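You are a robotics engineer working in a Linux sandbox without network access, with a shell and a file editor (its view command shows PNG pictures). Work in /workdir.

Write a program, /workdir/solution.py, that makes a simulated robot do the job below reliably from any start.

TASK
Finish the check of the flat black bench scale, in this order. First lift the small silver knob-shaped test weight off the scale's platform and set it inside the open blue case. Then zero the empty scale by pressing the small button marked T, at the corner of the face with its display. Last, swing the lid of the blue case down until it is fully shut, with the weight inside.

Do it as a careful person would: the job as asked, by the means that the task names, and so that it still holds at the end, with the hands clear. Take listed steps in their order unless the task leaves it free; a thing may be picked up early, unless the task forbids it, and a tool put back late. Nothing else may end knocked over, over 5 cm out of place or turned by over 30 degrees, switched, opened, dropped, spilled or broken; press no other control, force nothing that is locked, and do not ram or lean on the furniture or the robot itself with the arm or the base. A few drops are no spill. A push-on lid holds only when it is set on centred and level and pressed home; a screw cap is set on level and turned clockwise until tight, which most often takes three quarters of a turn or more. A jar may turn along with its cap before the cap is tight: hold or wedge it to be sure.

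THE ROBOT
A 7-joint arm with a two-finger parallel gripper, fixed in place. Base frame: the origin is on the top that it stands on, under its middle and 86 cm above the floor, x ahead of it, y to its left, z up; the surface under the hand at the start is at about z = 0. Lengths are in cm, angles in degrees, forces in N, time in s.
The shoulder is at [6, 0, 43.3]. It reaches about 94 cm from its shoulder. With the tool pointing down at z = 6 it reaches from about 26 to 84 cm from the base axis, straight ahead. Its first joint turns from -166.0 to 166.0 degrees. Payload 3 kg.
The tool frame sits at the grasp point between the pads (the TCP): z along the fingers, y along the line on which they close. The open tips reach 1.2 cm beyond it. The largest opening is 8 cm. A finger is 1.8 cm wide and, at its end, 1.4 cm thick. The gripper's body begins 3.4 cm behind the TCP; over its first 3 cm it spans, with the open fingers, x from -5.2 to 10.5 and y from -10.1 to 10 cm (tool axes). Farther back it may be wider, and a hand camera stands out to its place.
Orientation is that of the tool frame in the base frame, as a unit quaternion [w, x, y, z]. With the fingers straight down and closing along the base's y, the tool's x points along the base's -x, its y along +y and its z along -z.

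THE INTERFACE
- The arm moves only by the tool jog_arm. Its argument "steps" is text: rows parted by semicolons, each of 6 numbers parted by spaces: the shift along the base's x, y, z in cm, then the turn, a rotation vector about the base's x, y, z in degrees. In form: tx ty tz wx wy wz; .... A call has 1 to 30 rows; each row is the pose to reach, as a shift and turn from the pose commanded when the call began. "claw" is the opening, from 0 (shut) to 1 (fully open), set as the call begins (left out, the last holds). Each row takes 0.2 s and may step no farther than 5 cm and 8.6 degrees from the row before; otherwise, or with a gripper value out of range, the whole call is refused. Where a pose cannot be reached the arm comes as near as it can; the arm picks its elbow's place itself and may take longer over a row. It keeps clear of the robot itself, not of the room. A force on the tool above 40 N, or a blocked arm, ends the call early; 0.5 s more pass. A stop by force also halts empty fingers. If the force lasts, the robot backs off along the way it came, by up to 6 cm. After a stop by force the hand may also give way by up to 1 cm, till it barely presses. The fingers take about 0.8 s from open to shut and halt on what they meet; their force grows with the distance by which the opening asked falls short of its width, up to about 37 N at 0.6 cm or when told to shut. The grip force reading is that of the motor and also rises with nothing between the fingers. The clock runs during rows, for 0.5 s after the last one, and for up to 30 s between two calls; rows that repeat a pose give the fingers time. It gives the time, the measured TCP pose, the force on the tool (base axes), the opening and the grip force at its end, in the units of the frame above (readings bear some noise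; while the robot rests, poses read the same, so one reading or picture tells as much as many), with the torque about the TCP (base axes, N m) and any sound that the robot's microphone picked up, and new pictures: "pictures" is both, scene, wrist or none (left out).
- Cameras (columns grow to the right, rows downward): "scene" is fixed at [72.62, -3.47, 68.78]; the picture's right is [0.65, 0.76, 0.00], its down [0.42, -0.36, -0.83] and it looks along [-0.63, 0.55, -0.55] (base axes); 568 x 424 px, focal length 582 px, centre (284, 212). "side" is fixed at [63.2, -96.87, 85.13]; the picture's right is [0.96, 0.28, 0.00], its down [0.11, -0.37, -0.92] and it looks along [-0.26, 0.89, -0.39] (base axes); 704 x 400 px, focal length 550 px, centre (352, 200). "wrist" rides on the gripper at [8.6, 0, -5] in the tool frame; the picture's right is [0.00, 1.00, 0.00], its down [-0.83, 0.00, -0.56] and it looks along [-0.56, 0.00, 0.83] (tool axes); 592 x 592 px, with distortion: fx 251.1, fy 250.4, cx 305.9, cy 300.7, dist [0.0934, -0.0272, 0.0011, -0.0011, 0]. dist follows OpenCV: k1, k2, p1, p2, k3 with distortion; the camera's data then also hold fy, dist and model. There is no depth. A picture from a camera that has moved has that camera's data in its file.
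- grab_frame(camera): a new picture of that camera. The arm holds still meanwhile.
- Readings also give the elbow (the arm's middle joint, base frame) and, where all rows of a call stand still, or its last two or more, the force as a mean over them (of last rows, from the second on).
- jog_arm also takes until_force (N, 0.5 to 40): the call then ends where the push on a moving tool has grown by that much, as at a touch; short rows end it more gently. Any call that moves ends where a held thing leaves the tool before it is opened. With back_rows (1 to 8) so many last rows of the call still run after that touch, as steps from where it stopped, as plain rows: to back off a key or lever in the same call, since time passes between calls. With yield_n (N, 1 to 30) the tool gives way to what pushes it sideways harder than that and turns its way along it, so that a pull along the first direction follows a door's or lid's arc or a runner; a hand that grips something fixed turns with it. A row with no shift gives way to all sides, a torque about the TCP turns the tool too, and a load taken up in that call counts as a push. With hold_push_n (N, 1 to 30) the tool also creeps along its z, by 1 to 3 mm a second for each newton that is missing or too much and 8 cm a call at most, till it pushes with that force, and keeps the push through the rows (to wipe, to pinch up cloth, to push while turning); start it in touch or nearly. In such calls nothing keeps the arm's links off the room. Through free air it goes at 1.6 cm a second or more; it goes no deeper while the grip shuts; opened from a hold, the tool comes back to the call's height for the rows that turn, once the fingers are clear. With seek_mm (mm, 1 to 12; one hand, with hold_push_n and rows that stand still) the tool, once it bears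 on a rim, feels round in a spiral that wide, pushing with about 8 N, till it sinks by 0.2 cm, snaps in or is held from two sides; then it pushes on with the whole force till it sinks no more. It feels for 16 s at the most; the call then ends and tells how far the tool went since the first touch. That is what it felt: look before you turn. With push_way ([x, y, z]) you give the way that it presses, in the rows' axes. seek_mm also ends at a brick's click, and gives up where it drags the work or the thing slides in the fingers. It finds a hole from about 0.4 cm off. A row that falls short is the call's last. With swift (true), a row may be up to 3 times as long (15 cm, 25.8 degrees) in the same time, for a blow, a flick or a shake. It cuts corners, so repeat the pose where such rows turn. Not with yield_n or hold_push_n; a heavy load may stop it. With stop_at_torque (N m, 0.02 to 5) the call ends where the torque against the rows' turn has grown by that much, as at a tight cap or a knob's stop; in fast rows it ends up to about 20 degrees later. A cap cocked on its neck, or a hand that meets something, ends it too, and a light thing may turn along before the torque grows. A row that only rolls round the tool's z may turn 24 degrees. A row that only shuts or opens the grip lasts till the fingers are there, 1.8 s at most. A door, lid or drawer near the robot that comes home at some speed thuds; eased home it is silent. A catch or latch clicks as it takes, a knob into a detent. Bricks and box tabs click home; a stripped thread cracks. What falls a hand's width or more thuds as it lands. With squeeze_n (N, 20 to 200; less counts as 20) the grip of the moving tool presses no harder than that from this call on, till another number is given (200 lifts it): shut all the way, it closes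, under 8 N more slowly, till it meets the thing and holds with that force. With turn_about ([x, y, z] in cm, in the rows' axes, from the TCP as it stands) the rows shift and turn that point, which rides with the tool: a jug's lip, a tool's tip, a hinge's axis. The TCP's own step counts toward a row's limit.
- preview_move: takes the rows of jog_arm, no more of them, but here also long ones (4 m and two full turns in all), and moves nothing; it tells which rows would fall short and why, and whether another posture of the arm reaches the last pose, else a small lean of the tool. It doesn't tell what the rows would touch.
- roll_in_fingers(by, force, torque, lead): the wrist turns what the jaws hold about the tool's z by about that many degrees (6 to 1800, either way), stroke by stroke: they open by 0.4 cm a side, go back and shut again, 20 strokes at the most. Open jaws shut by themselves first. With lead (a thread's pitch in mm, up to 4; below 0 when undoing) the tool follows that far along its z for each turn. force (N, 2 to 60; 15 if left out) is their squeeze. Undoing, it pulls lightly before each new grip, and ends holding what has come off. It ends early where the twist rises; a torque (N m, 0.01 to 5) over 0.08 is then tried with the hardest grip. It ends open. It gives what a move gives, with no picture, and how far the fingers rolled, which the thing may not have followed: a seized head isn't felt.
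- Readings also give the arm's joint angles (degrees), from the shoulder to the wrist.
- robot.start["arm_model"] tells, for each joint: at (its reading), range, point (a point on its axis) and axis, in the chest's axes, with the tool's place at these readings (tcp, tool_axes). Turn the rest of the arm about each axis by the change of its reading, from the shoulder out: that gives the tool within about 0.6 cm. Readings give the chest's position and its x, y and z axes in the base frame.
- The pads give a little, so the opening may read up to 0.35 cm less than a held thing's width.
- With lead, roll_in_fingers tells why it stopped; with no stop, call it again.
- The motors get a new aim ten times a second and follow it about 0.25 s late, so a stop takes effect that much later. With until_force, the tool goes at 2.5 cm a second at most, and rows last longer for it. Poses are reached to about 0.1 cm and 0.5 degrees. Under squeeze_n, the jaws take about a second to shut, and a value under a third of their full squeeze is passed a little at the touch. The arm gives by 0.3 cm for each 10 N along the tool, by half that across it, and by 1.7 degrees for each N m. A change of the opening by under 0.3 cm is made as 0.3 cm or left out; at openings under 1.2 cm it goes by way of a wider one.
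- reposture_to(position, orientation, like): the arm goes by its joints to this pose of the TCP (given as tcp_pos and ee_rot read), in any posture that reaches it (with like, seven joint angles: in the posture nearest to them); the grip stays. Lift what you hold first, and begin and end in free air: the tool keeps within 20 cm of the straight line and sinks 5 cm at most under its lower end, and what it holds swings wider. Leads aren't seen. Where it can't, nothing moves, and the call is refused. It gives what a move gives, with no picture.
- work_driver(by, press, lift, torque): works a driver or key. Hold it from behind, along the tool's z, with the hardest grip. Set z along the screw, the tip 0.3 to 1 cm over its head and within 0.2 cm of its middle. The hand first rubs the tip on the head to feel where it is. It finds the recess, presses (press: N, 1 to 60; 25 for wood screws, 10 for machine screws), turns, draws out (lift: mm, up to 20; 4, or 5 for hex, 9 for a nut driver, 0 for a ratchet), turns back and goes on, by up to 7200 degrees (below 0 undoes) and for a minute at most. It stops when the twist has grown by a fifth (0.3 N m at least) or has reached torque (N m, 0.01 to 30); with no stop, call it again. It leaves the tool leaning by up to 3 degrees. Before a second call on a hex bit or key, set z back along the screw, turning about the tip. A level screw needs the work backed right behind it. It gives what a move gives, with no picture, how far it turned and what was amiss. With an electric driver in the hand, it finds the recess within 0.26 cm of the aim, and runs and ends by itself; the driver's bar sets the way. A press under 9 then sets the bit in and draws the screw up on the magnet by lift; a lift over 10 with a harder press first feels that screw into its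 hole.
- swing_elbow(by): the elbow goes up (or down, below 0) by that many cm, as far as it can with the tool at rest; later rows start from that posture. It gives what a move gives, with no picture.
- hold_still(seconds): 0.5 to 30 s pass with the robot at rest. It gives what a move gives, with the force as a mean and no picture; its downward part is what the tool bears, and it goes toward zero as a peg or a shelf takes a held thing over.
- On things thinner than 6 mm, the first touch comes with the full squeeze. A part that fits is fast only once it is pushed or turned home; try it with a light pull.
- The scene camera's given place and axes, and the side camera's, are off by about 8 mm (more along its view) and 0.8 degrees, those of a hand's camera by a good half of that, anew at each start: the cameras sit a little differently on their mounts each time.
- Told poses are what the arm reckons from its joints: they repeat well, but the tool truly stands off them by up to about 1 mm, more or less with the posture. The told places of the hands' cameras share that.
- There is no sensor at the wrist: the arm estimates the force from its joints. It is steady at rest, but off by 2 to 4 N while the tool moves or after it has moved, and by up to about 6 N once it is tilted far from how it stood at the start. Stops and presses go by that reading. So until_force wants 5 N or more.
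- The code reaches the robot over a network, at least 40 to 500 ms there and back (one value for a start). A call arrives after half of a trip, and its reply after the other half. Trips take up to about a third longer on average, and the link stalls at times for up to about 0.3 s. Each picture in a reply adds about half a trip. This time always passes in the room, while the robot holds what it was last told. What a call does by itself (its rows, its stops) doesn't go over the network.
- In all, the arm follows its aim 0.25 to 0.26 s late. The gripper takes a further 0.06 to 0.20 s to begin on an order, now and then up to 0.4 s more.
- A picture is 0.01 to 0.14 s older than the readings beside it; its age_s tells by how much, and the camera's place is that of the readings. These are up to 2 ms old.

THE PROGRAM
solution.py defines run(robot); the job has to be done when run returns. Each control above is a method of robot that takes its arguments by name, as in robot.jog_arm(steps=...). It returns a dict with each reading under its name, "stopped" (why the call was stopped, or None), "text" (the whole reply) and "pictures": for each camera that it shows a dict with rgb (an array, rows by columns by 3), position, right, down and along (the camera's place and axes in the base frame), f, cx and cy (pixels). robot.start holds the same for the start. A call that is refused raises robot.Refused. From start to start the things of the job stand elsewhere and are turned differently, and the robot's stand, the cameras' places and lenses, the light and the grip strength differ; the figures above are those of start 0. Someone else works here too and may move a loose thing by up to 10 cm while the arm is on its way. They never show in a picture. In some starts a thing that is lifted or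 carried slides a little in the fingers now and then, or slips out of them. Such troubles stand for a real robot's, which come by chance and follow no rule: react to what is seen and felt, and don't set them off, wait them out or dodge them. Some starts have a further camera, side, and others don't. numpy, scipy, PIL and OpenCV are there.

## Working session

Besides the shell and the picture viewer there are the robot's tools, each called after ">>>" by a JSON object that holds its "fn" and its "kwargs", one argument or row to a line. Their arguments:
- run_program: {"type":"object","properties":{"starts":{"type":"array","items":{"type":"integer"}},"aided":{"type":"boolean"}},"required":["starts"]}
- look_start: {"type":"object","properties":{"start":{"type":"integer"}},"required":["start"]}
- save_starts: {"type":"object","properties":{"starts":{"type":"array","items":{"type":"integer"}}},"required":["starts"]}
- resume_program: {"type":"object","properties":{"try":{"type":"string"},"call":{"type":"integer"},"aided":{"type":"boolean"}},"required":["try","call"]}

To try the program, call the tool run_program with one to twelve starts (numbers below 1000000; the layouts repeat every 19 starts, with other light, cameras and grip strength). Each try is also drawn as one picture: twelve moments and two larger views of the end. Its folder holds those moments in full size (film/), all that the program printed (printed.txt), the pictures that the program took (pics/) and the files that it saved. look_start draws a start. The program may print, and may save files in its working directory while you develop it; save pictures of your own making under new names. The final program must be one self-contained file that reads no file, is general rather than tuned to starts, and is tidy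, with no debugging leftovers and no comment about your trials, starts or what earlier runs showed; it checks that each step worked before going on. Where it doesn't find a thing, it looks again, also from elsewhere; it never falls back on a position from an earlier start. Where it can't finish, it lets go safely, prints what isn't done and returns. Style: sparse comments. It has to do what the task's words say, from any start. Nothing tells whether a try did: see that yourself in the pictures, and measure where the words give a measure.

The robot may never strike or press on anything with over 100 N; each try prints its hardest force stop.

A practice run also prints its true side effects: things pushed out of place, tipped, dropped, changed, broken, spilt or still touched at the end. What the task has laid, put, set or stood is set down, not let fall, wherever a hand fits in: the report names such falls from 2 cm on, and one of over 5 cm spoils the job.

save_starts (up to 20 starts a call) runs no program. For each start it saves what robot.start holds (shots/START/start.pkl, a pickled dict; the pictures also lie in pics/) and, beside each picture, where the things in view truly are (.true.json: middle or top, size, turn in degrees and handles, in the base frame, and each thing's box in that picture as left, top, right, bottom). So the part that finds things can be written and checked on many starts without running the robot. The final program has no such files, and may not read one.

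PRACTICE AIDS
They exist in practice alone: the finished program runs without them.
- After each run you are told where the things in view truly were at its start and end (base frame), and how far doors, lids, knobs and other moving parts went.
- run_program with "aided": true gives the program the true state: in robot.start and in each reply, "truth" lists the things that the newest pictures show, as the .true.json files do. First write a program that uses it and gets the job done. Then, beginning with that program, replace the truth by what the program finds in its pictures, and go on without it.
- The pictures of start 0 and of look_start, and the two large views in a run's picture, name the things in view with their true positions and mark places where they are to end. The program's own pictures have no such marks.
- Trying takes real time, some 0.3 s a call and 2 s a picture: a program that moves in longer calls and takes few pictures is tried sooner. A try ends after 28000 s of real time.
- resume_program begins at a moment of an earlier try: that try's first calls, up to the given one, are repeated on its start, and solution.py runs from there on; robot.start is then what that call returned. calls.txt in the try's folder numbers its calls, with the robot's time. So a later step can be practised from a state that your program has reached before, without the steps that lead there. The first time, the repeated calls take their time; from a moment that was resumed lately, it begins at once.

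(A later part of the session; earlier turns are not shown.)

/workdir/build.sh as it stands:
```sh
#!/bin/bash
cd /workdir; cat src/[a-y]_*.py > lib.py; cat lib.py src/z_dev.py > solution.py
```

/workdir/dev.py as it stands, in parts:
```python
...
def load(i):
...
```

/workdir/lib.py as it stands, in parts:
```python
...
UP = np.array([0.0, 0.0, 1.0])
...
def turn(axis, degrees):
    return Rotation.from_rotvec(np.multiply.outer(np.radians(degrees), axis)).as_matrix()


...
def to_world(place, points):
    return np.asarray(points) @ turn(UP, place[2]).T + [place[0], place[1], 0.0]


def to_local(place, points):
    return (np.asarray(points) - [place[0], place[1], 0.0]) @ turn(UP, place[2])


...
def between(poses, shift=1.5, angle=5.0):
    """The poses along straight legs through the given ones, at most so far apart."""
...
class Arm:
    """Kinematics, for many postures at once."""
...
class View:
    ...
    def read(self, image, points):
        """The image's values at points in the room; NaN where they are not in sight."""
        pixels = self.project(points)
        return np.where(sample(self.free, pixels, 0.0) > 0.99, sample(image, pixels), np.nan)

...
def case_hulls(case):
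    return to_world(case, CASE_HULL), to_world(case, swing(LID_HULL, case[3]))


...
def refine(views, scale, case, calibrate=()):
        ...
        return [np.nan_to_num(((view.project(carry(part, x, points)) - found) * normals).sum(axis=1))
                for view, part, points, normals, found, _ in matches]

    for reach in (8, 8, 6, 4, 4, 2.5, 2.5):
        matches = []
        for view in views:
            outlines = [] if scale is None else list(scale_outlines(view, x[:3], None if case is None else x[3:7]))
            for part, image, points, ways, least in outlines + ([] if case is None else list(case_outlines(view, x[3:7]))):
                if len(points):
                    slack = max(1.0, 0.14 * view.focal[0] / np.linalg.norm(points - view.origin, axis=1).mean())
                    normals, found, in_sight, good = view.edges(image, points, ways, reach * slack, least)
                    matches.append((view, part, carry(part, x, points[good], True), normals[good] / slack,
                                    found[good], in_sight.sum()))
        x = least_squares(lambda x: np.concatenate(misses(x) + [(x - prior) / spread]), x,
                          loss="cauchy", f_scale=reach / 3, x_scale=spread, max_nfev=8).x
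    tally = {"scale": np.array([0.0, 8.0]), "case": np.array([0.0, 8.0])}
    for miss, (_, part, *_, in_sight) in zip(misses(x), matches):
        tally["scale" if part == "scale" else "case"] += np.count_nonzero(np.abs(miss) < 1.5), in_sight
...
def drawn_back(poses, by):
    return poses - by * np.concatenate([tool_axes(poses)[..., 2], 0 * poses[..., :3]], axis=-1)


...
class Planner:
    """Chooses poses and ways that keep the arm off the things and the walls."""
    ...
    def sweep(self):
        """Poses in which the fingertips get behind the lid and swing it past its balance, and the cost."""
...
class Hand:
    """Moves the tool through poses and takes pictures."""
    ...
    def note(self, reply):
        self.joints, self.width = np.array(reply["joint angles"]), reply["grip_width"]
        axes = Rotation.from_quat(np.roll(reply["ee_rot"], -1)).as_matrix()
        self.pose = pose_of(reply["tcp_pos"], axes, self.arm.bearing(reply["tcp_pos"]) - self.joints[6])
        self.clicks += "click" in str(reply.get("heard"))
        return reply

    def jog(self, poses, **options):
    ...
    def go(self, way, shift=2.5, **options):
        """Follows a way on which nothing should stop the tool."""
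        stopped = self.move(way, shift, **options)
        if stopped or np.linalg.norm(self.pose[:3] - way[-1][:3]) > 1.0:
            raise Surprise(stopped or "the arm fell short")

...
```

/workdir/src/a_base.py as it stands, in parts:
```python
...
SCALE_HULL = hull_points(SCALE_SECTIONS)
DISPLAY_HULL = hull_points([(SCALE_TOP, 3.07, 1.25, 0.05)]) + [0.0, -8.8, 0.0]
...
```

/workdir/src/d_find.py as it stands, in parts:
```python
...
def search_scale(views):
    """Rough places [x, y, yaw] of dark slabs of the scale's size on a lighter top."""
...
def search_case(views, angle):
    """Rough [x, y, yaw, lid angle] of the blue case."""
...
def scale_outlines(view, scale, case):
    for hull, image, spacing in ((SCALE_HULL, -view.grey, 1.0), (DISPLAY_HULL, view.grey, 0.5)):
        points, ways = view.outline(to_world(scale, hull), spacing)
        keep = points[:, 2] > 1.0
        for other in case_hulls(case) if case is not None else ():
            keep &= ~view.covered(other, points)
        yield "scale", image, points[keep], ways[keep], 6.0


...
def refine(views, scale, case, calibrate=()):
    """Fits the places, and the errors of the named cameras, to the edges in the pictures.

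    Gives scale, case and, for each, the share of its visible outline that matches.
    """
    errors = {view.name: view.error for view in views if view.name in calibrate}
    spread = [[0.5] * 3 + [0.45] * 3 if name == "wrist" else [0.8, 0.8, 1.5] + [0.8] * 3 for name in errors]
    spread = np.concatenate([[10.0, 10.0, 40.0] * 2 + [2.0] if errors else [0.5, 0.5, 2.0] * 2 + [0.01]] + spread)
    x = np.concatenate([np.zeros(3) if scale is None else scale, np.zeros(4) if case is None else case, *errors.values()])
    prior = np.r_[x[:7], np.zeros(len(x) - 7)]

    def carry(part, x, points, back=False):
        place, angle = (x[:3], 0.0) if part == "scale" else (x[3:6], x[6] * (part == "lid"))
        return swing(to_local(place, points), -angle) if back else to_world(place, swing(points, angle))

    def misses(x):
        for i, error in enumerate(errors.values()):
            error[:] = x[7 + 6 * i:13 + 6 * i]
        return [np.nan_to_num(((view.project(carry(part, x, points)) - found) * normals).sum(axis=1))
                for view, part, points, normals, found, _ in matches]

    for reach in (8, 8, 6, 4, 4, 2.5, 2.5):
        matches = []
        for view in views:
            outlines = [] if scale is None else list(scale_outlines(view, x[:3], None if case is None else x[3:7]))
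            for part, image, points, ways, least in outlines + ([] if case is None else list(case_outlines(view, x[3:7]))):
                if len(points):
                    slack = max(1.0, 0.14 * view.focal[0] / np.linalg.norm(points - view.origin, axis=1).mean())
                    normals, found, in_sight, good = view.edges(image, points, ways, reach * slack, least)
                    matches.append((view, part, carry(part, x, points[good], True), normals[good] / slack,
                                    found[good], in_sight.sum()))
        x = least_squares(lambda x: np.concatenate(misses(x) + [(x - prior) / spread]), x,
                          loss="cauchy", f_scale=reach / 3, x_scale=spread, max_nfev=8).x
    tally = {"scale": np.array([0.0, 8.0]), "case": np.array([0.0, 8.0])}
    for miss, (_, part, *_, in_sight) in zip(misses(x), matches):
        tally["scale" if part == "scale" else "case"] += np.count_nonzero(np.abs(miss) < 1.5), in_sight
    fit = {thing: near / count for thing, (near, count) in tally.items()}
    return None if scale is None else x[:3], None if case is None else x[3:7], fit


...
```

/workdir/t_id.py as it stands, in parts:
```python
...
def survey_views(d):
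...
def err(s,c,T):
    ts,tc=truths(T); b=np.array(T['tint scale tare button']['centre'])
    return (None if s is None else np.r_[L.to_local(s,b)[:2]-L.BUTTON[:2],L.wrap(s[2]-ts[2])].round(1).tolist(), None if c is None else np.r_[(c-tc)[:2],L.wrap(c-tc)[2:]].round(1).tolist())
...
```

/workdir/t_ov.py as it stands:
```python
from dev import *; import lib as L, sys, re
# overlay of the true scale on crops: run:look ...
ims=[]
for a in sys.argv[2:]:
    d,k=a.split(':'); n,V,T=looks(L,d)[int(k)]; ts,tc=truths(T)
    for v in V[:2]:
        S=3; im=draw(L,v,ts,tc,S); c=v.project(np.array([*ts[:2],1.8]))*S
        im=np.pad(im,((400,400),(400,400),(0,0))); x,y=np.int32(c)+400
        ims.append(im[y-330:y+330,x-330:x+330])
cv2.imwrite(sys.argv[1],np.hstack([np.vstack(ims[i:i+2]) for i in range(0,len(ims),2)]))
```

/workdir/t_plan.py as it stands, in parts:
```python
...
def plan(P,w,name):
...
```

```bash
cd /workdir; python rep.py runs/008_*; cat runs/008_*/printed.txt
```

```text
== runs/008_start38
id {0.91, 0.96} | id {0.92, 0.97} | width 1.16 | set down 1.16 0.47 | pressed -0.17 1 | pressed 0.00 0 | cpu 28.56 t 167.60
   case 0.62 scale 0.8 weight 0.66/0.24 0.5/0.22 0.64/0.18 0.64/0.17
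   knob 7.8/45.7/3.2t0 8.0/45.7/3.2t0 7.9/45.7/4.4t0 22.9/40.7/4.4t0 34.1/43.7/5.4t0 33.6/58.1/4.0t1 33.6/58.2/2.7t0 33.6/58.2/1.8t0
== runs/008_start39
id {0.93, 0.97} | id {0.94, 0.9} | width 1.32 | set down 1.32 -0.01 | pressed -0.14 1 | slide [  0.     0.07   3 | pressed -0.01 0 | cpu 29.70 t 135.50
   case 0.71 scale 0.86 weight 0.89/0.23 0.7/0.23 0.6/0.23 0.51/0.14
   knob 9.6/37.3/3.2t0 9.6/37.3/4.5t0 14.8/50.8/4.4t1 30.9/52.6/4.4t0 30.9/52.6/4.4t0 30.9/52.6/3.2t0 30.9/52.5/1.8t0 28.8/50.6/1.8t0 28.6/50.5/1.8t0
   lunch box moved 2.8 3.0
== runs/008_start40
id {0.95, 0.93} | id {0.93, 0.92} | width 1.28 | set down 1.28 -0.06 | pressed -0.22 1 | pressed -0.08 0 | cpu 30.99 t 114.70
   case 0.68 scale 0.84 weight 0.89/0.28 0.7/0.25 0.54/0.19 0.53/0.21
   knob 19.8/31.4/3.2t0 19.9/31.4/3.2t0 19.9/31.3/4.4t0 29.2/38.7/6.4t0 37.5/45.5/4.5t0 37.6/45.5/3.1t0 37.5/45.5/1.8t0
== runs/008_start41
id {0.94, 0.84} | id {0.92, 0.93} | width 1.28 | set down 1.28 -0.01 | pressed -0.07 1 | pressed 0.03 0 | cpu 29.61 t 159.90
   case 0.58 scale 0.89 weight 0.93/0.2 0.67/0.24 0.61/0.19 0.62/0.23
   knob 22.2/40.3/3.2t0 22.3/40.3/4.5t0 37.7/36.0/4.5t0 39.1/52.3/4.5t0 39.2/52.3/4.5t0 39.1/52.3/4.5t0 39.2/52.3/3.2t0 39.2/52.3/1.8t0 39.2/52.2/1.8t0
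   lunch box moved 0.1
== runs/008_start42
id {0.97, 0.95} | id {0.93, 0.9} | width 1.15 | set down 1.15 -0.03 | pressed -0.18 1 | pressed -0.01 0 | cpu 28.80 t 113.20
   case 0.65 scale 0.86 weight 0.79/0.22 0.52/0.17 0.5/0.16 0.49/0.15
   knob 20.4/44.9/3.2t0 20.5/45.0/3.2t0 20.5/44.9/4.5t1 28.4/62.9/4.5t1 28.5/62.9/4.5t1 28.5/62.9/3.2t1 28.4/63.0/1.8t1 28.4/63.0/1.8t0
== runs/008_start43
id {0.97, 0.95} | id {0.96, 0.96} | width 1.15 | set down 1.15 0.07 | pressed -0.12 1 | pressed -0.03 0 | cpu 29.22 t 136.70
   case 0.57 scale 0.9 weight 0.85/0.23 0.62/0.23 0.64/0.16 0.64/0.17
   knob 23.3/33.5/3.2t0 23.3/33.4/3.2t0 23.2/33.4/4.3t1 12.0/47.0/4.4t1 18.9/56.3/4.4t1 35.7/53.0/4.3t1 35.7/53.0/4.3t1 35.8/53.1/3.1t0 35.7/53.1/1.8t0
== runs/008_start44
id {0.97, 0.96} | id {0.92, 0.95} | width 1.30 | set down 1.30 -0.03 | pressed -0.18 1 | pressed -0.05 0 | cpu 29.09 t 132.80
   case 0.65 scale 0.84 weight 0.9/0.2 0.67/0.21 0.58/0.19 0.58/0.19
   knob 14.4/36.5/3.2t0 14.5/36.5/3.2t0 14.5/36.4/4.5t1 11.2/55.1/4.4t1 26.8/61.7/4.6t0 40.6/53.8/4.4t0 40.5/53.8/3.2t0 40.5/53.8/1.8t0 40.5/53.7/1.8t0 40.5/53.8/1.8t0
== runs/008_start45
id {0.94, 0.93} | id {0.96, 0.9} | width 1.16 | set down 1.16 0.17 | pressed -0.20 1 | slide [  0.     0.03 173 | pressed -0.04 0 | cpu 29.57 t 126.80
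   case 0.63 scale 0.87 weight 0.81/0.23 0.62/0.2 0.61/0.23 0.58/0.24
   knob 28.0/20.7/3.2t0 27.9/20.8/3.2t0 27.9/20.8/4.4t0 41.5/25.6/4.3t0 57.5/22.8/4.3t0 57.5/22.8/3.0t0 57.6/22.9/1.8t0 57.5/22.8/1.8t0 54.8/23.2/1.8t0 53.4/23.7/1.8t0
   lunch box moved 2.8 4.2
== runs/008_start46
id {0.97, 0.88} | id {0.93, 0.83} | width 1.33 | set down 1.30 0.03 | pressed -0.18 1 | pressed 0.00 0 | cpu 31.11 t 118.20
   case 0.65 scale 0.84 weight 0.79/0.2 0.62/0.2 0.53/0.19 0.53/0.22
   knob 25.8/35.1/3.2t0 25.9/35.1/3.2t0 25.9/35.1/4.4t0 34.3/54.5/4.5t0 34.2/54.6/3.0t0 34.2/54.6/1.8t0
== runs/008_start47
id {0.94, 0.93} | id {0.94, 0.89} | width 1.29 | set down 1.29 0.06 | pressed -0.18 1 | slide [0.   0.09 0.2  0. | pressed -0.03 0 | cpu 30.85 t 140.80
   case 0.71 scale 0.91 weight 0.66/0.2 0.65/0.19 0.5/0.19 0.52/0.17
   knob 8.6/37.3/3.2t0 8.7/37.3/3.2t0 8.6/37.4/4.4t0 26.6/43.0/4.4t0 43.6/48.3/4.3t0 43.7/48.3/3.1t0 43.7/48.4/1.8t0 41.9/46.2/1.8t0 40.9/44.3/1.8t0
   lunch box moved 2.8 5.0
== runs/008_start48
id {0.96, 0.96} | id {0.68, 0.73} | SURPRISE the scale and the open case were not both found | id {0.66, 0.91} | SURPRISE the scale and the open case were not both found | id {0.73, 0.78} | width 1.29 | set down 1.29 0.03 | pressed -0.19 1 | pressed 0.00 0 | cpu 70.52 t 191.80
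   case 0.64 scale 0.37 weight 0.6/0.26 0.47/0.17 0.6/0.24 0.59/0.25
   knob 16.7/44.6/3.2t0 16.9/44.6/3.2t0 16.8/44.6/4.4t1 37.3/47.3/4.5t0 37.3/47.3/3.1t0 37.3/47.3/1.8t0 36.9/47.3/1.8t0
   lunch box moved 0.3 0.4
== runs/008_start49
id {0.91, 0.93} | id {0.93, 0.94} | width 1.15 | set down 1.15 0.41 | pressed -0.11 1 | pressed -0.04 0 | cpu 28.00 t 136.10
   case 0.58 scale 0.91 weight 0.79/0.24 0.68/0.18 0.69/0.18 0.69/0.23
   knob 11.4/40.0/3.2t0 11.4/40.0/3.2t0 11.4/39.9/4.4t0 23.4/51.8/4.5t0 35.5/54.0/4.5t0 46.3/43.2/4.1t0 46.3/43.1/4.1t0 46.3/43.3/2.7t0 46.3/43.2/1.8t0
```

```bash
cd /workdir && grep -n -A32 '^slide' runs/008_start47/debug.txt | cut -c1-200; grep -h '^hook' runs/008_start{39,45,47,48,46}/debug.txt runs/006_start{1,7,9}/debug.txt runs/005_start13/debug.txt| sed 's/np.float64//g'; grep -E '^(identify|scale)' runs/008_start48/debug.txt | cut -c1-260; python t_ov.py v/ov.png runs/008_start48:7 runs/008_start48:8 runs/008_start48:9
```

```text
86:slide [0.   0.09 0.2  0.2  3.   3.09 3.2  3.2  3.   3.09 3.2  3.2 ]
87-route 0 0.06
88-  #41 jog_arm 93.90 4 claw=0.0 [41.25, 45.28, 8.84] 0.00 F [1.7, -0.2, 1.0] [ 49  40   2 118  -4  22   5] 
89-  #42 jog_arm 95.00 2 pictures=both [41.22, 45.28, 8.81] 0.00 F [1.2, -0.8, 0.0] [ 49  40   3 118  -4  22   5] 
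90-  #43 grab_frame None 1 None None F None [] 
91-case [ 43.69  48.28 320.1  104.84] [0.78, 0.31]
92-scale [15.27 40.37 44.99] [0.94]
93-  #44 jog_arm 99.60 13 until_force=8.0 [41.09, 45.21, 3.81] 0.00 F [0.2, -2.7, -0.9] [ 50  48   2 115  -5  18   5] 
94-  #45 jog_arm 102.50 11 until_force=10.0 [38.49, 41.91, 3.84] 0.00 F [0.1, -3.0, -1.0] [ 50  44   2 123  -5  12   6] 
95-      TRUE cabinet knob ([41.9, 46.2, 1.8], None, 0, -66.0)
96-      TRUE lunch box ([41.9, 46.2, 0.4], None, None, -40.0)
97-      TRUE lunch box lid ([46.4, 51.7, 4.5], 105.0, None, None)
98-  #46 jog_arm 105.00 9 [39.09, 42.78, 9.76] 0.00 F [2.0, -1.5, -1.4] [ 49  36   3 126  -5  19   5] 
99-  #47 jog_arm 106.20 2 pictures=both [39.11, 42.79, 9.76] 0.00 F [1.9, -1.6, -1.4] [ 49  36   3 126  -5  19   5] 
100-  #48 grab_frame None 1 None None F None [] 
101-case [ 41.91  46.12 319.97 104.84] [0.79, 0.31]
102-scale [15.27 40.37 44.96] [0.94]
103-hook [np.float64(-3.0), np.float64(0.0), np.float64(34.0), np.float64(0.0)] [ 48.85  59.04  17.81  49.97   0.   -34.  ] 4.12
104-route 5 0.39
105-  #49 jog_arm 111.30 14 claw=0.0 [47.08, 56.91, 21.99] 0.00 F [1.4, -3.1, 0.7] [ 58  37  -6 114 -10  -4  16] 
106-  #50 jog_arm 112.40 2 pictures=both [47.06, 56.89, 21.99] 0.00 F [2.1, -3.3, -0.1] [ 58  37  -6 114 -10  -4  16] 
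107-  #51 grab_frame None 1 None None F None [] 
108-case [ 41.9   46.11 320.15 104.84] [0.81, 0.11]
109-scale [15.26 40.35 45.05] [0.95]
110-hook [np.float64(-3.0), np.float64(0.0), np.float64(34.0), np.float64(0.0)] [ 48.79  59.06  17.81  50.15   0.   -34.  ] 4.10
111-route 0 0.00
112-  #52 jog_arm 114.80 1 claw=0.0 [47.06, 56.88, 21.99] 0.00 F [1.7, -2.9, 0.0] [ 58  37  -6 114 -11  -4  15] 
113-  #53 jog_arm 118.20 13 until_force=7.0 [48.76, 59.13, 17.77] 0.00 F [1.5, -3.0, 0.2] [ 58  46  -5 105 -10  -5  15] 
114-  #54 jog_arm 122.50 18 [41.77, 50.7, 15.75] 0.00 F [1.7, -1.7, -0.6] [ 49  36   6 111  -6  34   9]  heard: click
115-      TRUE cabinet knob ([40.9, 44.3, 1.8], None, 0, -64.0)
116-      TRUE lunch box ([40.9, 44.3, 0.4], None, None, -38.0)
117-      TRUE lunch box lid ([45.2, 49.9, 4.5], -0.0, None, None)
118-  #55 jog_arm 123.70 2 [41.75, 50.65, 19.74] 0.00 F [0.2, -1.7, -0.2] [ 49  31   6 112  -5  37   8] 
hook [(0.0), (0.0), (42.0), (0.0)] [ 41.51  62.41  18.07  42.16   0.   -42.  ] 6.65
hook [(0.0), (0.0), (24.0), (0.0)] [ 39.78  60.84  17.39  42.16   0.   -24.  ] 1.50
hook [(0.0), (0.0), (24.0), (0.0)] [ 39.76  60.81  17.39  42.24   0.   -24.  ] 1.50
hook [(0.0), (0.0), (24.0), (0.0)] [ 39.77  60.84  17.39  42.32   0.   -24.  ] 1.50
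hook [(7.5), (0.0), (42.0), (0.0)] [ 70.89  13.65  18.    -7.81   0.   -42.  ] 16.98
hook [(3.0), (0.0), (34.0), (0.0)] [ 68.96  18.45  17.71  -7.81   0.   -34.  ] 4.09
hook [(3.0), (0.0), (34.0), (0.0)] [ 68.9   18.3   17.71  -8.2    0.   -34.  ] 4.05
hook [(3.0), (0.0), (34.0), (0.0)] [ 69.    18.41  17.71  -7.59   0.   -34.  ] 4.11
hook [(-7.5), (0.0), (42.0), (0.0)] [ 46.96  63.99  18.1   50.34   0.   -42.  ] 19.17
hook [(-3.0), (0.0), (34.0), (0.0)] [ 48.79  59.14  17.81  50.34   0.   -34.  ] 4.15
hook [(-3.0), (0.0), (34.0), (0.0)] [ 48.85  59.04  17.81  49.97   0.   -34.  ] 4.12
hook [(-3.0), (0.0), (34.0), (0.0)] [ 48.79  59.06  17.81  50.15   0.   -34.  ] 4.10
hook [(7.5), (15.0), (24.0), (0.0)] [ 54.46  46.43  17.24  38.16  -6.21 -23.18] 2.70
hook [(7.5), (15.0), (24.0), (0.0)] [ 54.53  46.59  17.24  38.56  -6.21 -23.18] 2.81
hook [(0.0), (330.0), (12.0), (0.0)] [ 32.64  70.14  16.6   66.32   6.   -10.39] 0.56
hook [(-3.0), (0.0), (0.0), (0.0)] [30.01 66.58 16.28 96.32  0.   -0.  ] 0.18
hook [(0.0), (330.0), (12.0), (0.0)] [ 32.64  70.14  16.6   66.32   6.   -10.39] 0.56
hook [(0.0), (330.0), (12.0), (0.0)] [ 32.65  70.03  16.6   66.27   6.   -10.39] 0.56
hook [(3.0), (0.0), (34.0), (0.0)] [ 43.95  60.07  17.8   41.77   0.   -34.  ] 6.22
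hook [(0.0), (0.0), (12.0), (0.0)] [ 40.02  60.59  16.88  41.77   0.   -12.  ] 1.19
hook [(0.0), (0.0), (12.0), (0.0)] [ 40.02  60.46  16.9   41.12   0.   -12.  ] 1.09
hook [(3.0), (0.0), (12.0), (0.0)] [ 42.03  58.38  16.84  41.27   0.   -12.  ] 1.26
hook [(7.5), (0.0), (42.0), (0.0)] [ 70.73  13.69  18.11  -7.16   0.   -42.  ] 12.50
hook [(5.5), (0.0), (24.0), (0.0)] [ 68.47  15.99  17.43  -7.16   0.   -24.  ] 3.25
hook [(5.5), (0.0), (24.0), (-25.0)] [ 68.39  16.14  17.37  -8.11 -10.14 -21.75] 2.88
hook [(5.5), (0.0), (24.0), (-25.0)] [ 68.47  16.09  17.34  -7.94 -10.14 -21.75] 3.07
hook [(-7.5), (0.0), (42.0), (0.0)] [ 47.    63.96  18.06  50.34   0.   -42.  ] 19.32
hook [(-3.0), (0.0), (34.0), (0.0)] [ 48.7   58.96  17.78  50.34   0.   -34.  ] 4.02
hook [(-3.0), (0.0), (34.0), (0.0)] [ 48.86  59.    17.68  49.95   0.   -34.  ] 4.18
hook [(-3.0), (0.0), (34.0), (0.0)] [ 48.67  58.85  17.76  50.12   0.   -34.  ] 3.96
hook [(7.5), (0.0), (42.0), (0.0)] [ 40.17  63.43  18.05  38.91   0.   -42.  ] 17.58
hook [(3.0), (0.0), (34.0), (0.0)] [ 35.19  65.2   17.76  38.91   0.   -34.  ] 3.93
hook [(0.0), (0.0), (34.0), (0.0)] [ 33.18  67.39  17.78  38.56   0.   -34.  ] 3.82
hook [(3.0), (0.0), (34.0), (0.0)] [ 35.06  65.19  17.79  38.67   0.   -34.  ] 3.86
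identify [18.26 36.7  45.15] [ 37.06  47.26 293.4  105.16] {'scale': 0.96, 'case': 0.96} {'scene': [0.5, 1.31, 1.31, 0.04, -1.36, 0.2], 'wrist': [0.0, -0.66, 0.02, -0.02, 0.19, -0.11], 'side': [0.01, 0.74, -0.66, -0.77, 0.35, 0.11]}
identify [18.9  36.78 44.6 ] [ 37.61  47.31 293.23 105.58] {'scale': 0.68, 'case': 0.73} {'scene': [3.43, -0.61, 0.12, 0.8, 0.31, -2.69], 'wrist': [-0.27, -0.04, 0.15, -0.27, -0.07, -0.35], 'side': [-0.01, 0.94, -0.72, -0.84, 0.07, 0.1]}
identify [  18.95   36.73 -135.41] [ 37.65  47.3  293.14 104.89] {'scale': 0.66, 'case': 0.91} {'scene': [0.73, 0.69, 1.29, 0.56, -1.57, -0.07], 'wrist': [-0.2, -0.07, 0.17, -0.19, 0.09, -0.39], 'side': [0.09, 1.18, -0.37, -0.92, 0.1, 0.19]}
identify [18.94 36.72 44.6 ] [ 37.63  47.27 293.3  106.15] {'scale': 0.73, 'case': 0.78} {'scene': [3.87, 0.22, -0.31, 0.31, 0.59, -2.7], 'wrist': [-0.24, -0.01, 0.15, -0.31, 0.03, -0.32], 'side': [0.03, 0.83, -0.95, -0.8, 0.07, 0.09]}
scale [19.02 36.73 44.55] [0.7, 0.7]
scale [19.02 36.73 44.36] [0.64, 0.64]
scale [17.18 37.22 43.88] [0.39, 0.39]
scale [17.2  37.24 43.65] [0.37, 0.37]
scale [19.04 36.9  44.64] [0.73]
scale [17.19 37.22 43.88] [0.38, 0.38]
scale [17.19 37.23 43.87] [0.38, 0.38]
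scale [17.18 37.22 43.88] [0.38, 0.38]
scale [17.92 37.85 44.61] [0.43, 0.34]
scale [18.94 36.77 44.67] [0.73]
```

View /workdir/v/ov.png

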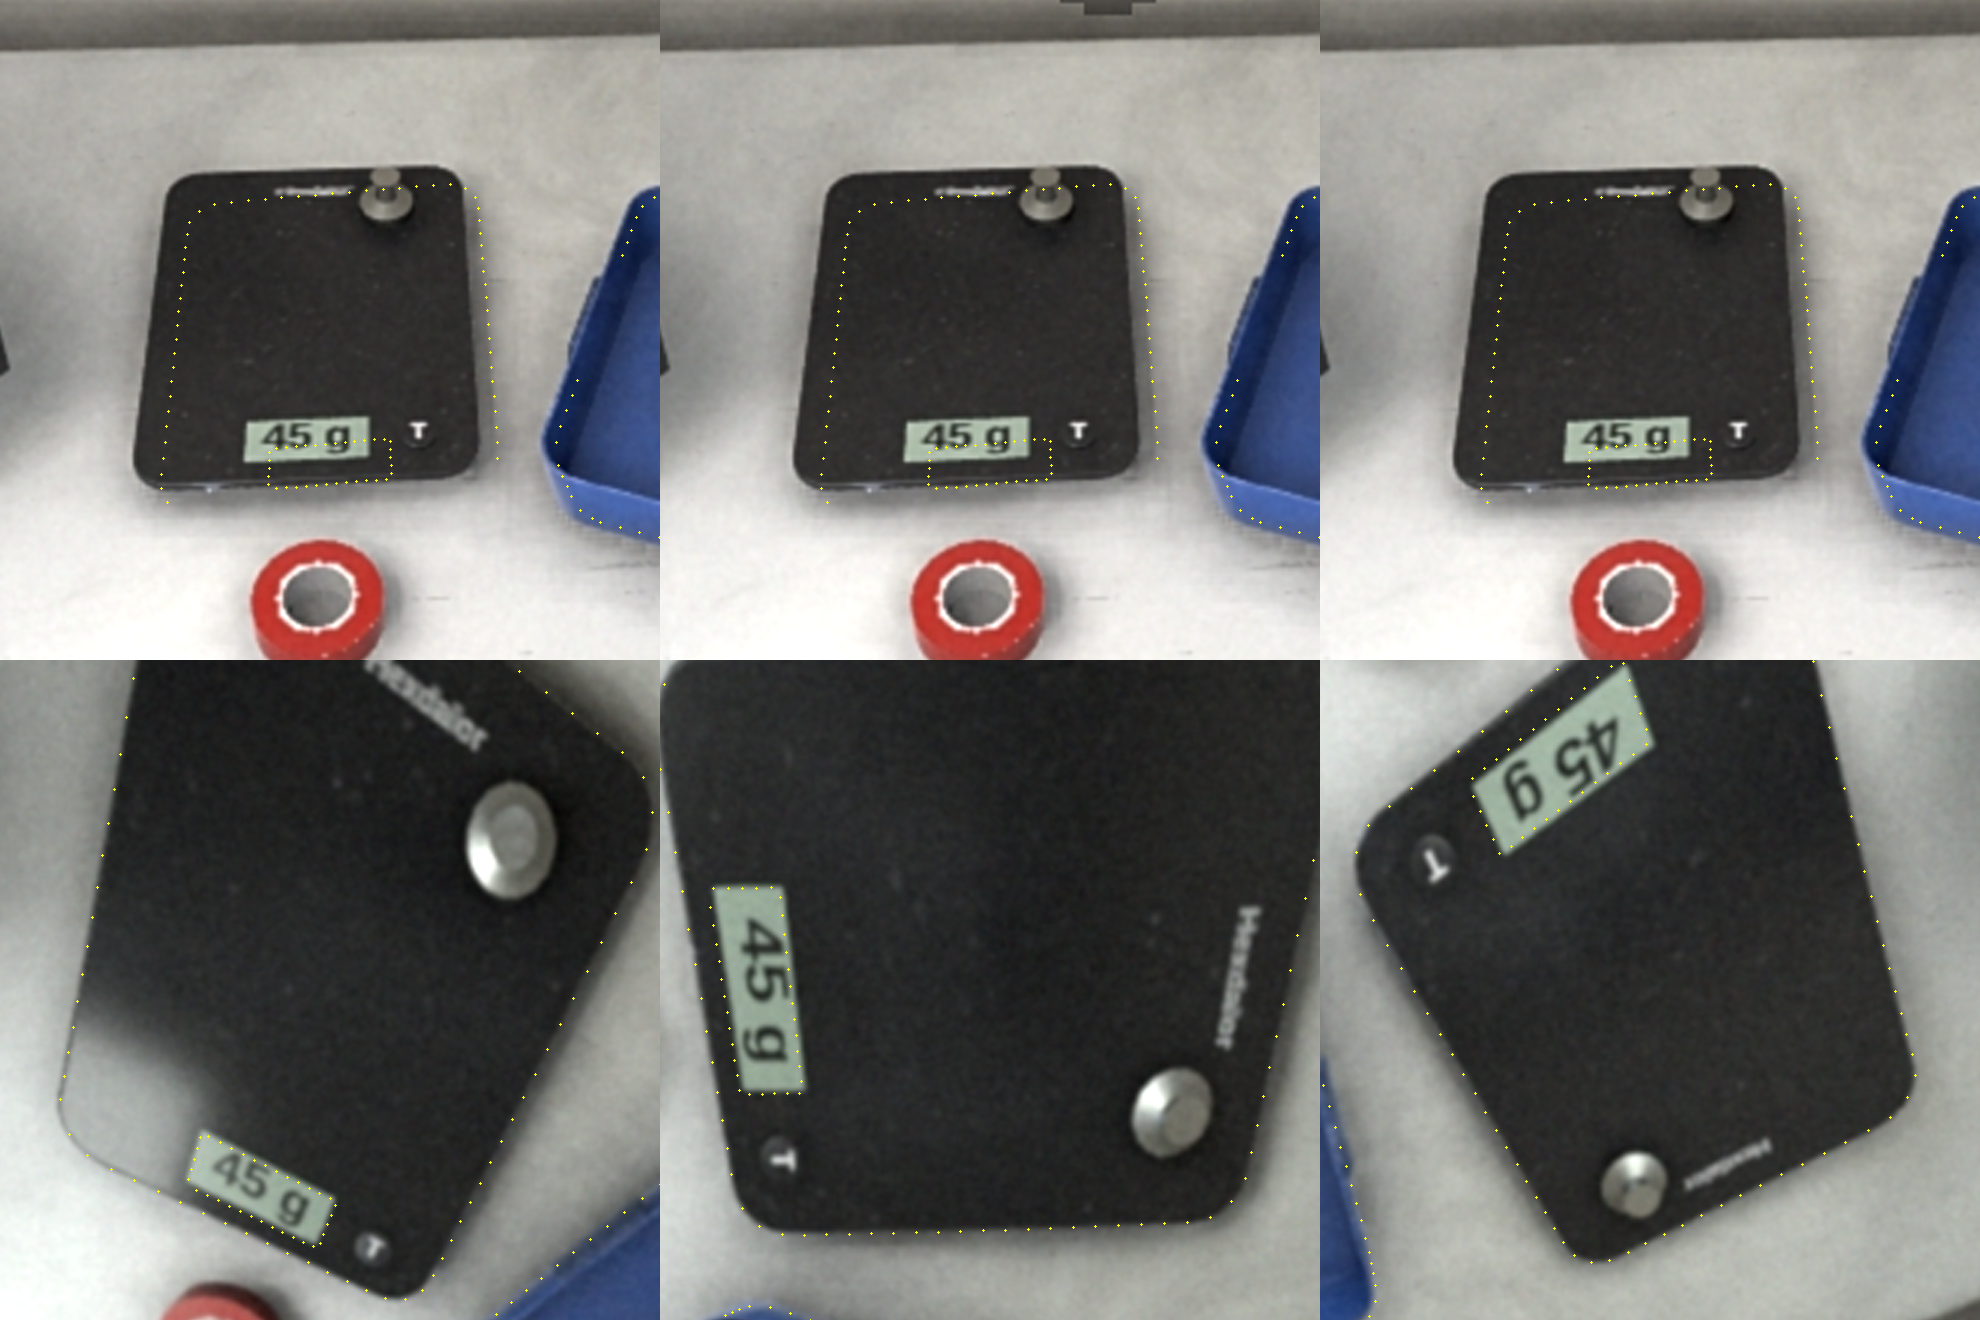

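```bash
cd /workdir && sed -n 44,56p runs/008_start47/calls.txt | cut -c1-150; python - <<'E'
def sub(path, old, new, count=1):
    s=open(path).read(); assert old in s, (path, old[:60]); open(path,'w').write(s.replace(old,new,count))
d='src/d_find.py'
sub(d,'''    for hull, image, spacing in ((SCALE_HULL, -view.grey, 1.0), (DISPLAY_HULL, view.grey, 0.5)):''','''    for part, hull, image, spacing in (("slab", SCALE_HULL, -view.grey, 1.0), ("display", DISPLAY_HULL, view.grey, 0.5)):''')
sub(d,'yield "scale", image','yield part, image')
sub(d,'''(x[:3], 0.0) if part == "scale" else''','''(x[:3], 0.0) if part in ("slab", "display") else''')
sub(d,'for reach in (8, 8, 6, 4, 4, 2.5, 2.5):','for reach in (26, 20, 14, 10) * bool(errors) + (8, 8, 6, 4, 4, 2.5, 2.5):')
sub(d,'''    tally = {"scale": np.array([0.0, 8.0]), "case": np.array([0.0, 8.0])}
    for miss, (_, part, *_, in_sight) in zip(misses(x), matches):
        tally["scale" if part == "scale" else "case"] += np.count_nonzero(np.abs(miss) < 1.5), in_sight
    fit = {thing: near / count for thing, (near, count) in tally.items()}
''','''    tally = [(part, np.count_nonzero(np.abs(miss) < 1.5), in_sight) for miss, (_, part, *_, in_sight) in zip(misses(x), matches)]
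    fit = {thing: sum(near for part, near, _ in tally if part in parts) / (8 + sum(seen for part, _, seen in tally if part in parts))
           for thing, parts in (("scale", ("slab", "display")), ("display", ("display",)), ("case", ("base", "lid")))}
''')
sub(d,'Gives scale, case and, for each, the share','Gives scale, case and, for each and for the display, the share')
E
./build.sh; cat > t_id2.py <<'E'
from t_id import *
rng=np.random.default_rng(int(sys.argv[1]))
for d in sys.argv[2:]:
    (V,E),(V0,E0),T=survey_views(d); o=[]
    for k in (0,1):
        extra={n:k*rng.normal(size=6)*([.3,.3,.3,.3,.3,.3] if n=='wrist' else [.8,.8,1.3,.8,.8,.8]) for n in E}
        for v in V:
            E[v.name][:]=extra[v.name]; v.told_origin,v.told_axes=v.origin,v.axes; E[v.name][:]=0
        C=L.search_scale(V[-5:]); case=L.search_case(V[-5:],105.); res=[]
        for s in C or [None]:
            for e in E.values(): e[:]=0
            res.append(L.refine(V,s,case,E))
        res.sort(key=lambda r:-r[2]['scale']-r[2]['display'])
        o+=[*err(*res[0][:2],T),*['%.2f/%.2f'%(r[2]['scale'],r[2]['display']) for r in res[:2]],'%.2f'%res[0][2]['case'],'||']
    print(d[5:],*o,flush=True)
E
export OMP_NUM_THREADS=1 OPENBLAS_NUM_THREADS=1
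(python t_id2.py 0 runs/008_* runs/006_start[0-4] > v/id1.txt 2>&1 &  python t_id2.py 1 runs/007_* runs/005_* runs/006_start[5-9] > v/id2.txt 2>&1; wait); cat v/id1.txt v/id2.txt
```

```text
44 99.6 s jog_arm
45 102.5 s jog_arm
46 105.0 s jog_arm
47 106.2 s jog_arm
48 106.7 s grab_frame
49 111.3 s jog_arm
50 112.4 s jog_arm
51 112.9 s grab_frame
52 114.8 s jog_arm
53 118.2 s jog_arm
54 122.5 s jog_arm
55 123.7 s jog_arm
56 124.8 s jog_arm
008_start38 [0.0, -0.2, -0.1] [0.1, -0.1, -0.0, -0.2] 0.92/0.96 0.65/0.11 0.97 || [-0.0, 2.3, -0.2] [1.2, -1.3, -6.3, -0.2] 0.63/0.71 0.65/0.11 0.67 ||
008_start39 [0.0, -0.0, 0.1] [-0.0, -0.1, -0.0, 0.1] 0.94/0.92 0.65/0.06 0.90 || [0.0, -0.0, 0.1] [-0.0, -0.1, -0.0, 0.1] 0.94/0.92 0.65/0.06 0.90 ||
008_start40 [0.1, -0.1, -0.3] [0.1, -0.3, -0.2, -0.2] 0.93/0.96 0.62/0.06 0.92 || [0.1, -0.1, -0.3] [0.1, -0.3, -0.2, -0.2] 0.93/0.96 0.62/0.06 0.92 ||
008_start41 [0.0, -0.2, -0.0] [0.0, -0.1, 0.1, 0.1] 0.92/0.97 0.63/0.15 0.93 || [0.1, -0.2, -0.6] [0.1, -0.2, -0.5, 0.1] 0.92/0.97 0.63/0.15 0.93 ||
008_start42 [-0.0, -0.2, -0.1] [0.1, 0.0, 0.3, 0.5] 0.93/0.97 0.69/0.17 0.90 || [0.0, -0.2, -0.4] [0.1, 0.0, -0.0, 0.6] 0.93/0.97 0.69/0.17 0.90 ||
008_start43 [0.2, -0.0, -0.0] [-0.0, -0.1, 0.0, 0.0] 0.96/0.97 0.67/0.15 0.96 || [0.2, -0.0, 0.0] [-0.1, -0.1, 0.1, 0.1] 0.96/0.97 0.67/0.15 0.96 ||
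008_start44 [0.2, -0.2, -0.4] [0.1, -0.2, -0.2, 0.0] 0.92/0.97 0.58/0.00 0.95 || [0.2, -0.2, -1.0] [0.1, -0.3, -0.8, 0.0] 0.92/0.97 0.57/0.34 0.95 ||
008_start45 [0.2, -0.1, -0.6] [-0.1, -0.3, -0.2, 0.9] 0.96/0.97 0.64/0.05 0.90 || [0.3, -0.1, -0.9] [-0.1, -0.4, -0.4, 0.9] 0.96/0.97 0.64/0.05 0.90 ||
008_start46 [-0.0, -0.1, -0.1] [0.1, 0.0, -0.3, 0.7] 0.93/0.96 0.63/0.04 0.84 || [0.0, -0.1, -0.4] [0.1, -0.0, -0.6, 0.7] 0.93/0.96 0.63/0.04 0.83 ||
008_start47 [-0.0, 3.2, -0.3] [-0.0, -0.2, -0.3, 0.3] 0.58/0.69 0.65/0.18 0.67 || [0.0, -0.2, 0.2] [-0.1, 0.0, 0.2, -0.2] 0.95/0.97 0.65/0.18 0.90 ||
008_start48 [0.0, -0.1, -0.3] [0.1, -0.2, -0.3, 0.1] 0.93/0.97 0.65/0.09 0.89 || [-0.0, -0.1, 0.1] [0.1, -0.1, 0.1, 0.1] 0.93/0.97 0.65/0.08 0.89 ||
008_start49 [0.0, -0.1, 0.0] [0.2, -0.1, -0.4, 0.1] 0.93/0.97 0.63/0.02 0.94 || [0.0, -0.1, -0.2] [0.2, -0.2, -0.7, 0.0] 0.93/0.97 0.63/0.02 0.94 ||
006_start0 [0.1, -0.3, -0.3] [0.0, -0.1, -0.1, -0.2] 0.92/0.97 0.64/0.13 0.90 || [0.1, -0.3, -0.5] [0.1, -0.2, -0.4, -0.3] 0.92/0.97 0.65/0.13 0.90 ||
006_start1 [-0.0, 0.1, -0.4] [0.2, -0.1, -0.5, 0.1] 0.94/0.92 0.69/0.10 0.90 || [0.0, 0.1, -0.6] [0.2, -0.2, -0.7, 0.1] 0.94/0.92 0.69/0.10 0.90 ||
006_start3 [0.1, -0.1, 0.1] [0.1, -0.1, 0.5, 0.1] 0.95/0.97 0.68/0.14 0.97 || [0.0, -0.0, 0.4] [0.1, 0.0, 0.8, 0.1] 0.95/0.97 0.70/0.83 0.97 ||
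006_start4 [0.1, -0.1, 0.0] [-0.1, -0.1, 0.5, 0.5] 0.92/0.92 0.64/0.05 0.91 || [0.1, -0.1, 0.1] [-0.1, -0.1, 0.6, 0.5] 0.92/0.92 0.64/0.05 0.91 ||
007_start14 [0.1, -0.2, -0.1] [0.0, -0.2, 0.4, -0.3] 0.94/0.96 0.68/0.14 0.97 || [-0.0, -0.0, 0.7] [-0.1, -0.1, 1.1, -0.3] 0.94/0.96 0.68/0.14 0.97 ||
007_start15 [0.2, -0.2, -0.4] [-0.1, -0.3, -0.7, 0.3] 0.93/0.97 0.62/0.05 0.89 || [0.1, -0.2, -0.2] [-0.1, -0.3, -0.5, 0.3] 0.93/0.97 0.62/0.05 0.89 ||
007_start16 [0.1, -0.1, -0.4] [0.2, -0.1, -0.3, 0.1] 0.92/0.97 0.52/0.29 0.97 || [0.1, -0.1, -0.2] [0.1, -0.1, -0.1, 0.1] 0.92/0.97 0.52/0.29 0.97 ||
007_start17 [0.0, 0.0, 0.4] [-0.0, 0.0, 0.5, 0.3] 0.96/0.95 0.71/0.19 0.93 || [0.0, -0.0, 0.0] [-0.0, -0.1, 0.1, 0.3] 0.96/0.95 0.71/0.19 0.93 ||
007_start18 [0.1, -0.2, -0.1] [0.1, 0.2, -0.1, 0.1] 0.94/0.96 0.65/0.15 0.96 || [0.1, -0.2, -0.3] [0.1, 0.2, -0.3, 0.1] 0.94/0.96 0.65/0.15 0.96 ||
007_start19 [0.1, -0.2, -0.1] [0.0, -0.1, 0.1, -0.2] 0.92/0.96 0.64/0.05 0.95 || [0.1, -0.2, 0.0] [0.0, -0.1, 0.2, -0.2] 0.92/0.96 0.64/0.05 0.95 ||
007_start21 [0.1, -0.2, -0.0] [-0.0, -0.2, -0.1, -0.1] 0.92/0.97 0.60/0.04 0.89 || [0.2, -0.3, -0.7] [0.1, -0.4, -0.7, -0.1] 0.93/0.97 0.60/0.04 0.89 ||
007_start23 [0.1, -0.1, -0.2] [0.1, -0.1, 0.2, 0.4] 0.90/0.96 0.62/0.07 0.91 || [0.1, -0.1, -0.4] [0.1, -0.1, 0.1, 0.5] 0.90/0.96 0.64/0.72 0.91 ||
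007_start25 [0.1, -0.2, -0.0] [0.0, -0.0, -0.0, 0.0] 0.89/0.97 0.64/0.06 0.97 || [0.0, -0.2, 0.2] [-0.0, 0.0, 0.2, 0.0] 0.89/0.97 0.63/0.06 0.97 ||
007_start28 [-0.1, -0.3, -0.3] [-0.1, -0.1, -0.3, 0.6] 0.94/0.96 0.62/0.07 0.87 || [-0.1, -0.3, -0.2] [-0.1, -0.1, -0.2, 0.6] 0.94/0.96 0.62/0.07 0.88 ||
005_start13 [0.0, -0.2, 0.1] [-0.1, -0.1, 0.1, 0.4] 0.91/0.94 0.58/0.11 0.91 || [0.0, -0.1, 0.0] [-0.1, -0.1, 0.0, 0.4] 0.91/0.91 0.58/0.11 0.91 ||
005_start2 [0.0, -0.2, 0.2] [0.0, -0.1, 0.1, -0.2] 0.94/0.97 0.66/0.10 0.92 || [0.0, -0.2, 0.1] [0.0, -0.1, 0.1, -0.2] 0.94/0.97 0.66/0.09 0.92 ||
006_start5 [0.1, -0.1, -0.2] [0.1, -0.0, -0.3, 0.4] 0.94/0.97 0.64/0.05 0.92 || [0.0, -0.1, 0.0] [0.1, 0.0, -0.0, 0.4] 0.94/0.97 0.64/0.06 0.92 ||
006_start6 [0.0, -0.0, 0.0] [0.1, -0.0, 0.1, 0.0] 0.96/0.97 0.66/0.17 0.96 || [0.1, -0.1, -0.3] [0.2, -0.1, -0.2, 0.0] 0.96/0.97 0.41/0.68 0.95 ||
006_start7 [-0.1, -0.3, 0.1] [0.0, 0.1, 0.1, 0.2] 0.94/0.97 0.62/0.07 0.90 || [-0.1, -0.2, 0.4] [-0.0, 0.2, 0.4, 0.2] 0.94/0.97 0.62/0.07 0.90 ||
006_start8 [-0.1, -0.0, -0.0] [0.1, 0.0, 0.1, -0.5] 0.91/0.92 0.62/0.05 0.80 || [-0.6, 2.2, 0.2] [1.2, -1.0, -3.5, -2.4] 0.62/0.68 0.62/0.05 0.61 ||
006_start9 [0.0, -0.2, -0.2] [-0.0, -0.1, -0.2, -0.0] 0.96/0.92 0.63/0.06 0.85 || [0.0, -0.2, -0.2] [-0.0, -0.1, -0.2, -0.0] 0.96/0.92 0.63/0.06 0.85 ||
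```

```bash
cd /workdir && python - <<'E'
def sub(path, old, new, count=1):
    s=open(path).read(); assert old in s, (path, old[:60]); open(path,'w').write(s.replace(old,new,count))
d='src/d_find.py'
sub(d,'                if len(points):\n','                if len(points) and (part != "display" or reach <= 8):\n')
E
./build.sh; sed -i 's/for k in (0,1):/for k in (0,1,1):/' t_id2.py; export OMP_NUM_THREADS=1 OPENBLAS_NUM_THREADS=1
(nohup python t_id2.py 0 runs/008_* runs/006_start[0-4] runs/007_* runs/005_* runs/006_start[5-9] > v/id1.txt 2>&1 &) 
cat > exp_sweep.py <<'E'


def run(robot):
    import pickle
    np.set_printoptions(precision=2, suppress=True, linewidth=200)
    log = pickle.load(open('/workdir/runs/008_start47/log.pkl', 'rb'))
    hand = Hand.__new__(Hand); hand.robot, hand.arm, hand.clicks = robot, Arm(log[0][2]), 0
    hand.note(robot.start); plan = Planner(hand.arm)
    plan.scale, plan.case = np.array([15.26, 40.35, 45.05]), np.array([41.9, 46.11, 320.15, 104.84])
    R = turn(UP, 45.0); c = np.array([15.4, 40.2, 0])
    plan.edges = [(R[:, 0], R[:, 0] @ c + 35.2, True), (R[:, 1], R[:, 1] @ c + 25.1, True)]
    plan.indoors = np.vstack([to_world(plan.scale, SCALE_HULL), *case_hulls([43.69, 48.28, 320.1, 104.84])])
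    stages, cost = plan.sweep()
    hand.go([drawn_back(stages[0], 5.0)]); hand.go([stages[0]], 0.4, until_force=7.0)
    for pose in between(stages, 0.8, 7.0)[1:14]:
        r = hand.jog(pose[None]); T = {t['name']: t for t in r['truth']}; lid = T['lunch box lid']
        print(to_local(plan.case, hand.pose[:3]), hand.pose[3:], 'hinge', to_local(plan.case, lid['pivot']), lid['now'], r['ft_force'])
E
cat lib.py exp_sweep.py > solution.py
```

```text
(no output)
```

>>> {"fn": "resume_program", "kwargs": {
  "try": "008_start47",
  "call": 52,
  "aided": true
}}

```text
start 47: the program ran to its end; ended at 132 s after 15 calls; force stops 0; side effects: none; picture: runs/009_start47/film.png
truly, at the start (base frame, cm): cabinet knob middle [8.6, 37.3, 3.2], turned -66.0 degrees; lunch box top [43.7, 48.4, 0.4], turned -40.0 degrees; tint scale tare button middle [25.4, 38.0, 1.9], slid to -0.0 (shut 0.0, open 0.2); lunch box lid middle [50.8, 57.0, 11.0], turned to 105.0 degrees (shut 0.0, open 105.0); electrical tape roll middle [28.3, 28.3, 1.0], turned -135.0 degrees
truly, at the end (base frame, cm): cabinet knob middle [41.9, 46.1, 1.8], turned -66.0 degrees; lunch box top [41.8, 46.1, 0.4], turned -40.0 degrees; tint scale tare button middle [25.4, 38.0, 1.9], slid to -0.0 (shut 0.0, open 0.2); lunch box lid middle [43.4, 47.9, 10.6], turned to 35.3 degrees (shut 0.0, open 105.0); lunch box middle [41.8, 46.1, 2.2], turned -40.0 degrees; electrical tape roll middle [28.3, 28.3, 1.0], turned -135.0 degrees; tint scale middle [15.4, 40.2, 0.9], turned 45.0 degrees
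truly, parts that move: tint scale tare button slides from 0 (shut) to 2 (open) mm: -0 at the start, -0 to 1.6 on the way, -0 at the end; lunch box lid turns from 0 (shut) to 105 (open) degrees: 105 at the start, 35.3 to 105 on the way, 35.3 at the end
[-3.05 13.79 17.98] [ 50.09   0.03 -32.14] hinge [-0.13  7.18  4.5 ] 105.0 [1.1, -2.5, 0.1]
[-3.01 13.22 18.17] [ 50.16   0.2  -30.25] hinge [-0.13  7.18  4.5 ] 102.2 [1.0, -1.4, 0.6]
[-2.96 12.59 18.23] [ 50.17  -0.16 -28.33] hinge [-0.06  7.1   4.5 ] 98.9 [1.5, 0.1, 2.4]
[-3.02 12.07 18.27] [ 50.18   0.1  -26.12] hinge [-0.06  7.1   4.5 ] 96.2 [0.2, -2.3, 1.5]
[-3.   11.38 18.31] [ 50.14   0.18 -24.65] hinge [-0.06  7.1   4.5 ] 92.7 [2.2, -1.6, -0.2]
[-3.04 10.85 18.34] [ 50.1   -0.13 -22.61] hinge [-0.06  7.1   4.5 ] 90.3 [2.3, -1.2, -0.1]
[-2.97 10.19 18.28] [ 50.16  -0.07 -20.77] hinge [-0.06  7.1   4.5 ] 87.0 [2.0, -1.1, 0.7]
[-2.99  9.5  18.27] [ 50.27   0.14 -19.  ] hinge [-0.06  7.1   4.5 ] 84.1 [-0.2, -1.0, 1.1]
[-2.93  8.99 18.11] [ 50.12   0.01 -17.13] hinge [-0.06  7.1   4.5 ] 81.6 [-0.1, -2.3, 0.6]
[-3.06  8.23 17.99] [ 50.13  -0.24 -14.96] hinge [-0.06  7.1   4.5 ] 78.3 [-1.3, -0.5, 0.0]
[-3.04  7.73 17.87] [ 50.19  -0.09 -13.36] hinge [-0.06  7.1   4.5 ] 76.0 [0.8, -2.5, -0.5]
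[-2.95  7.02 17.67] [ 50.19   0.07 -11.25] hinge [-0.06  7.1   4.5 ] 71.1 [0.0, -0.5, -0.6]
[-3.05  6.44 17.36] [50.25  0.27 -9.76] hinge [-0.06  7.1   4.5 ] 56.4 [0.9, -1.6, -1.9]
```

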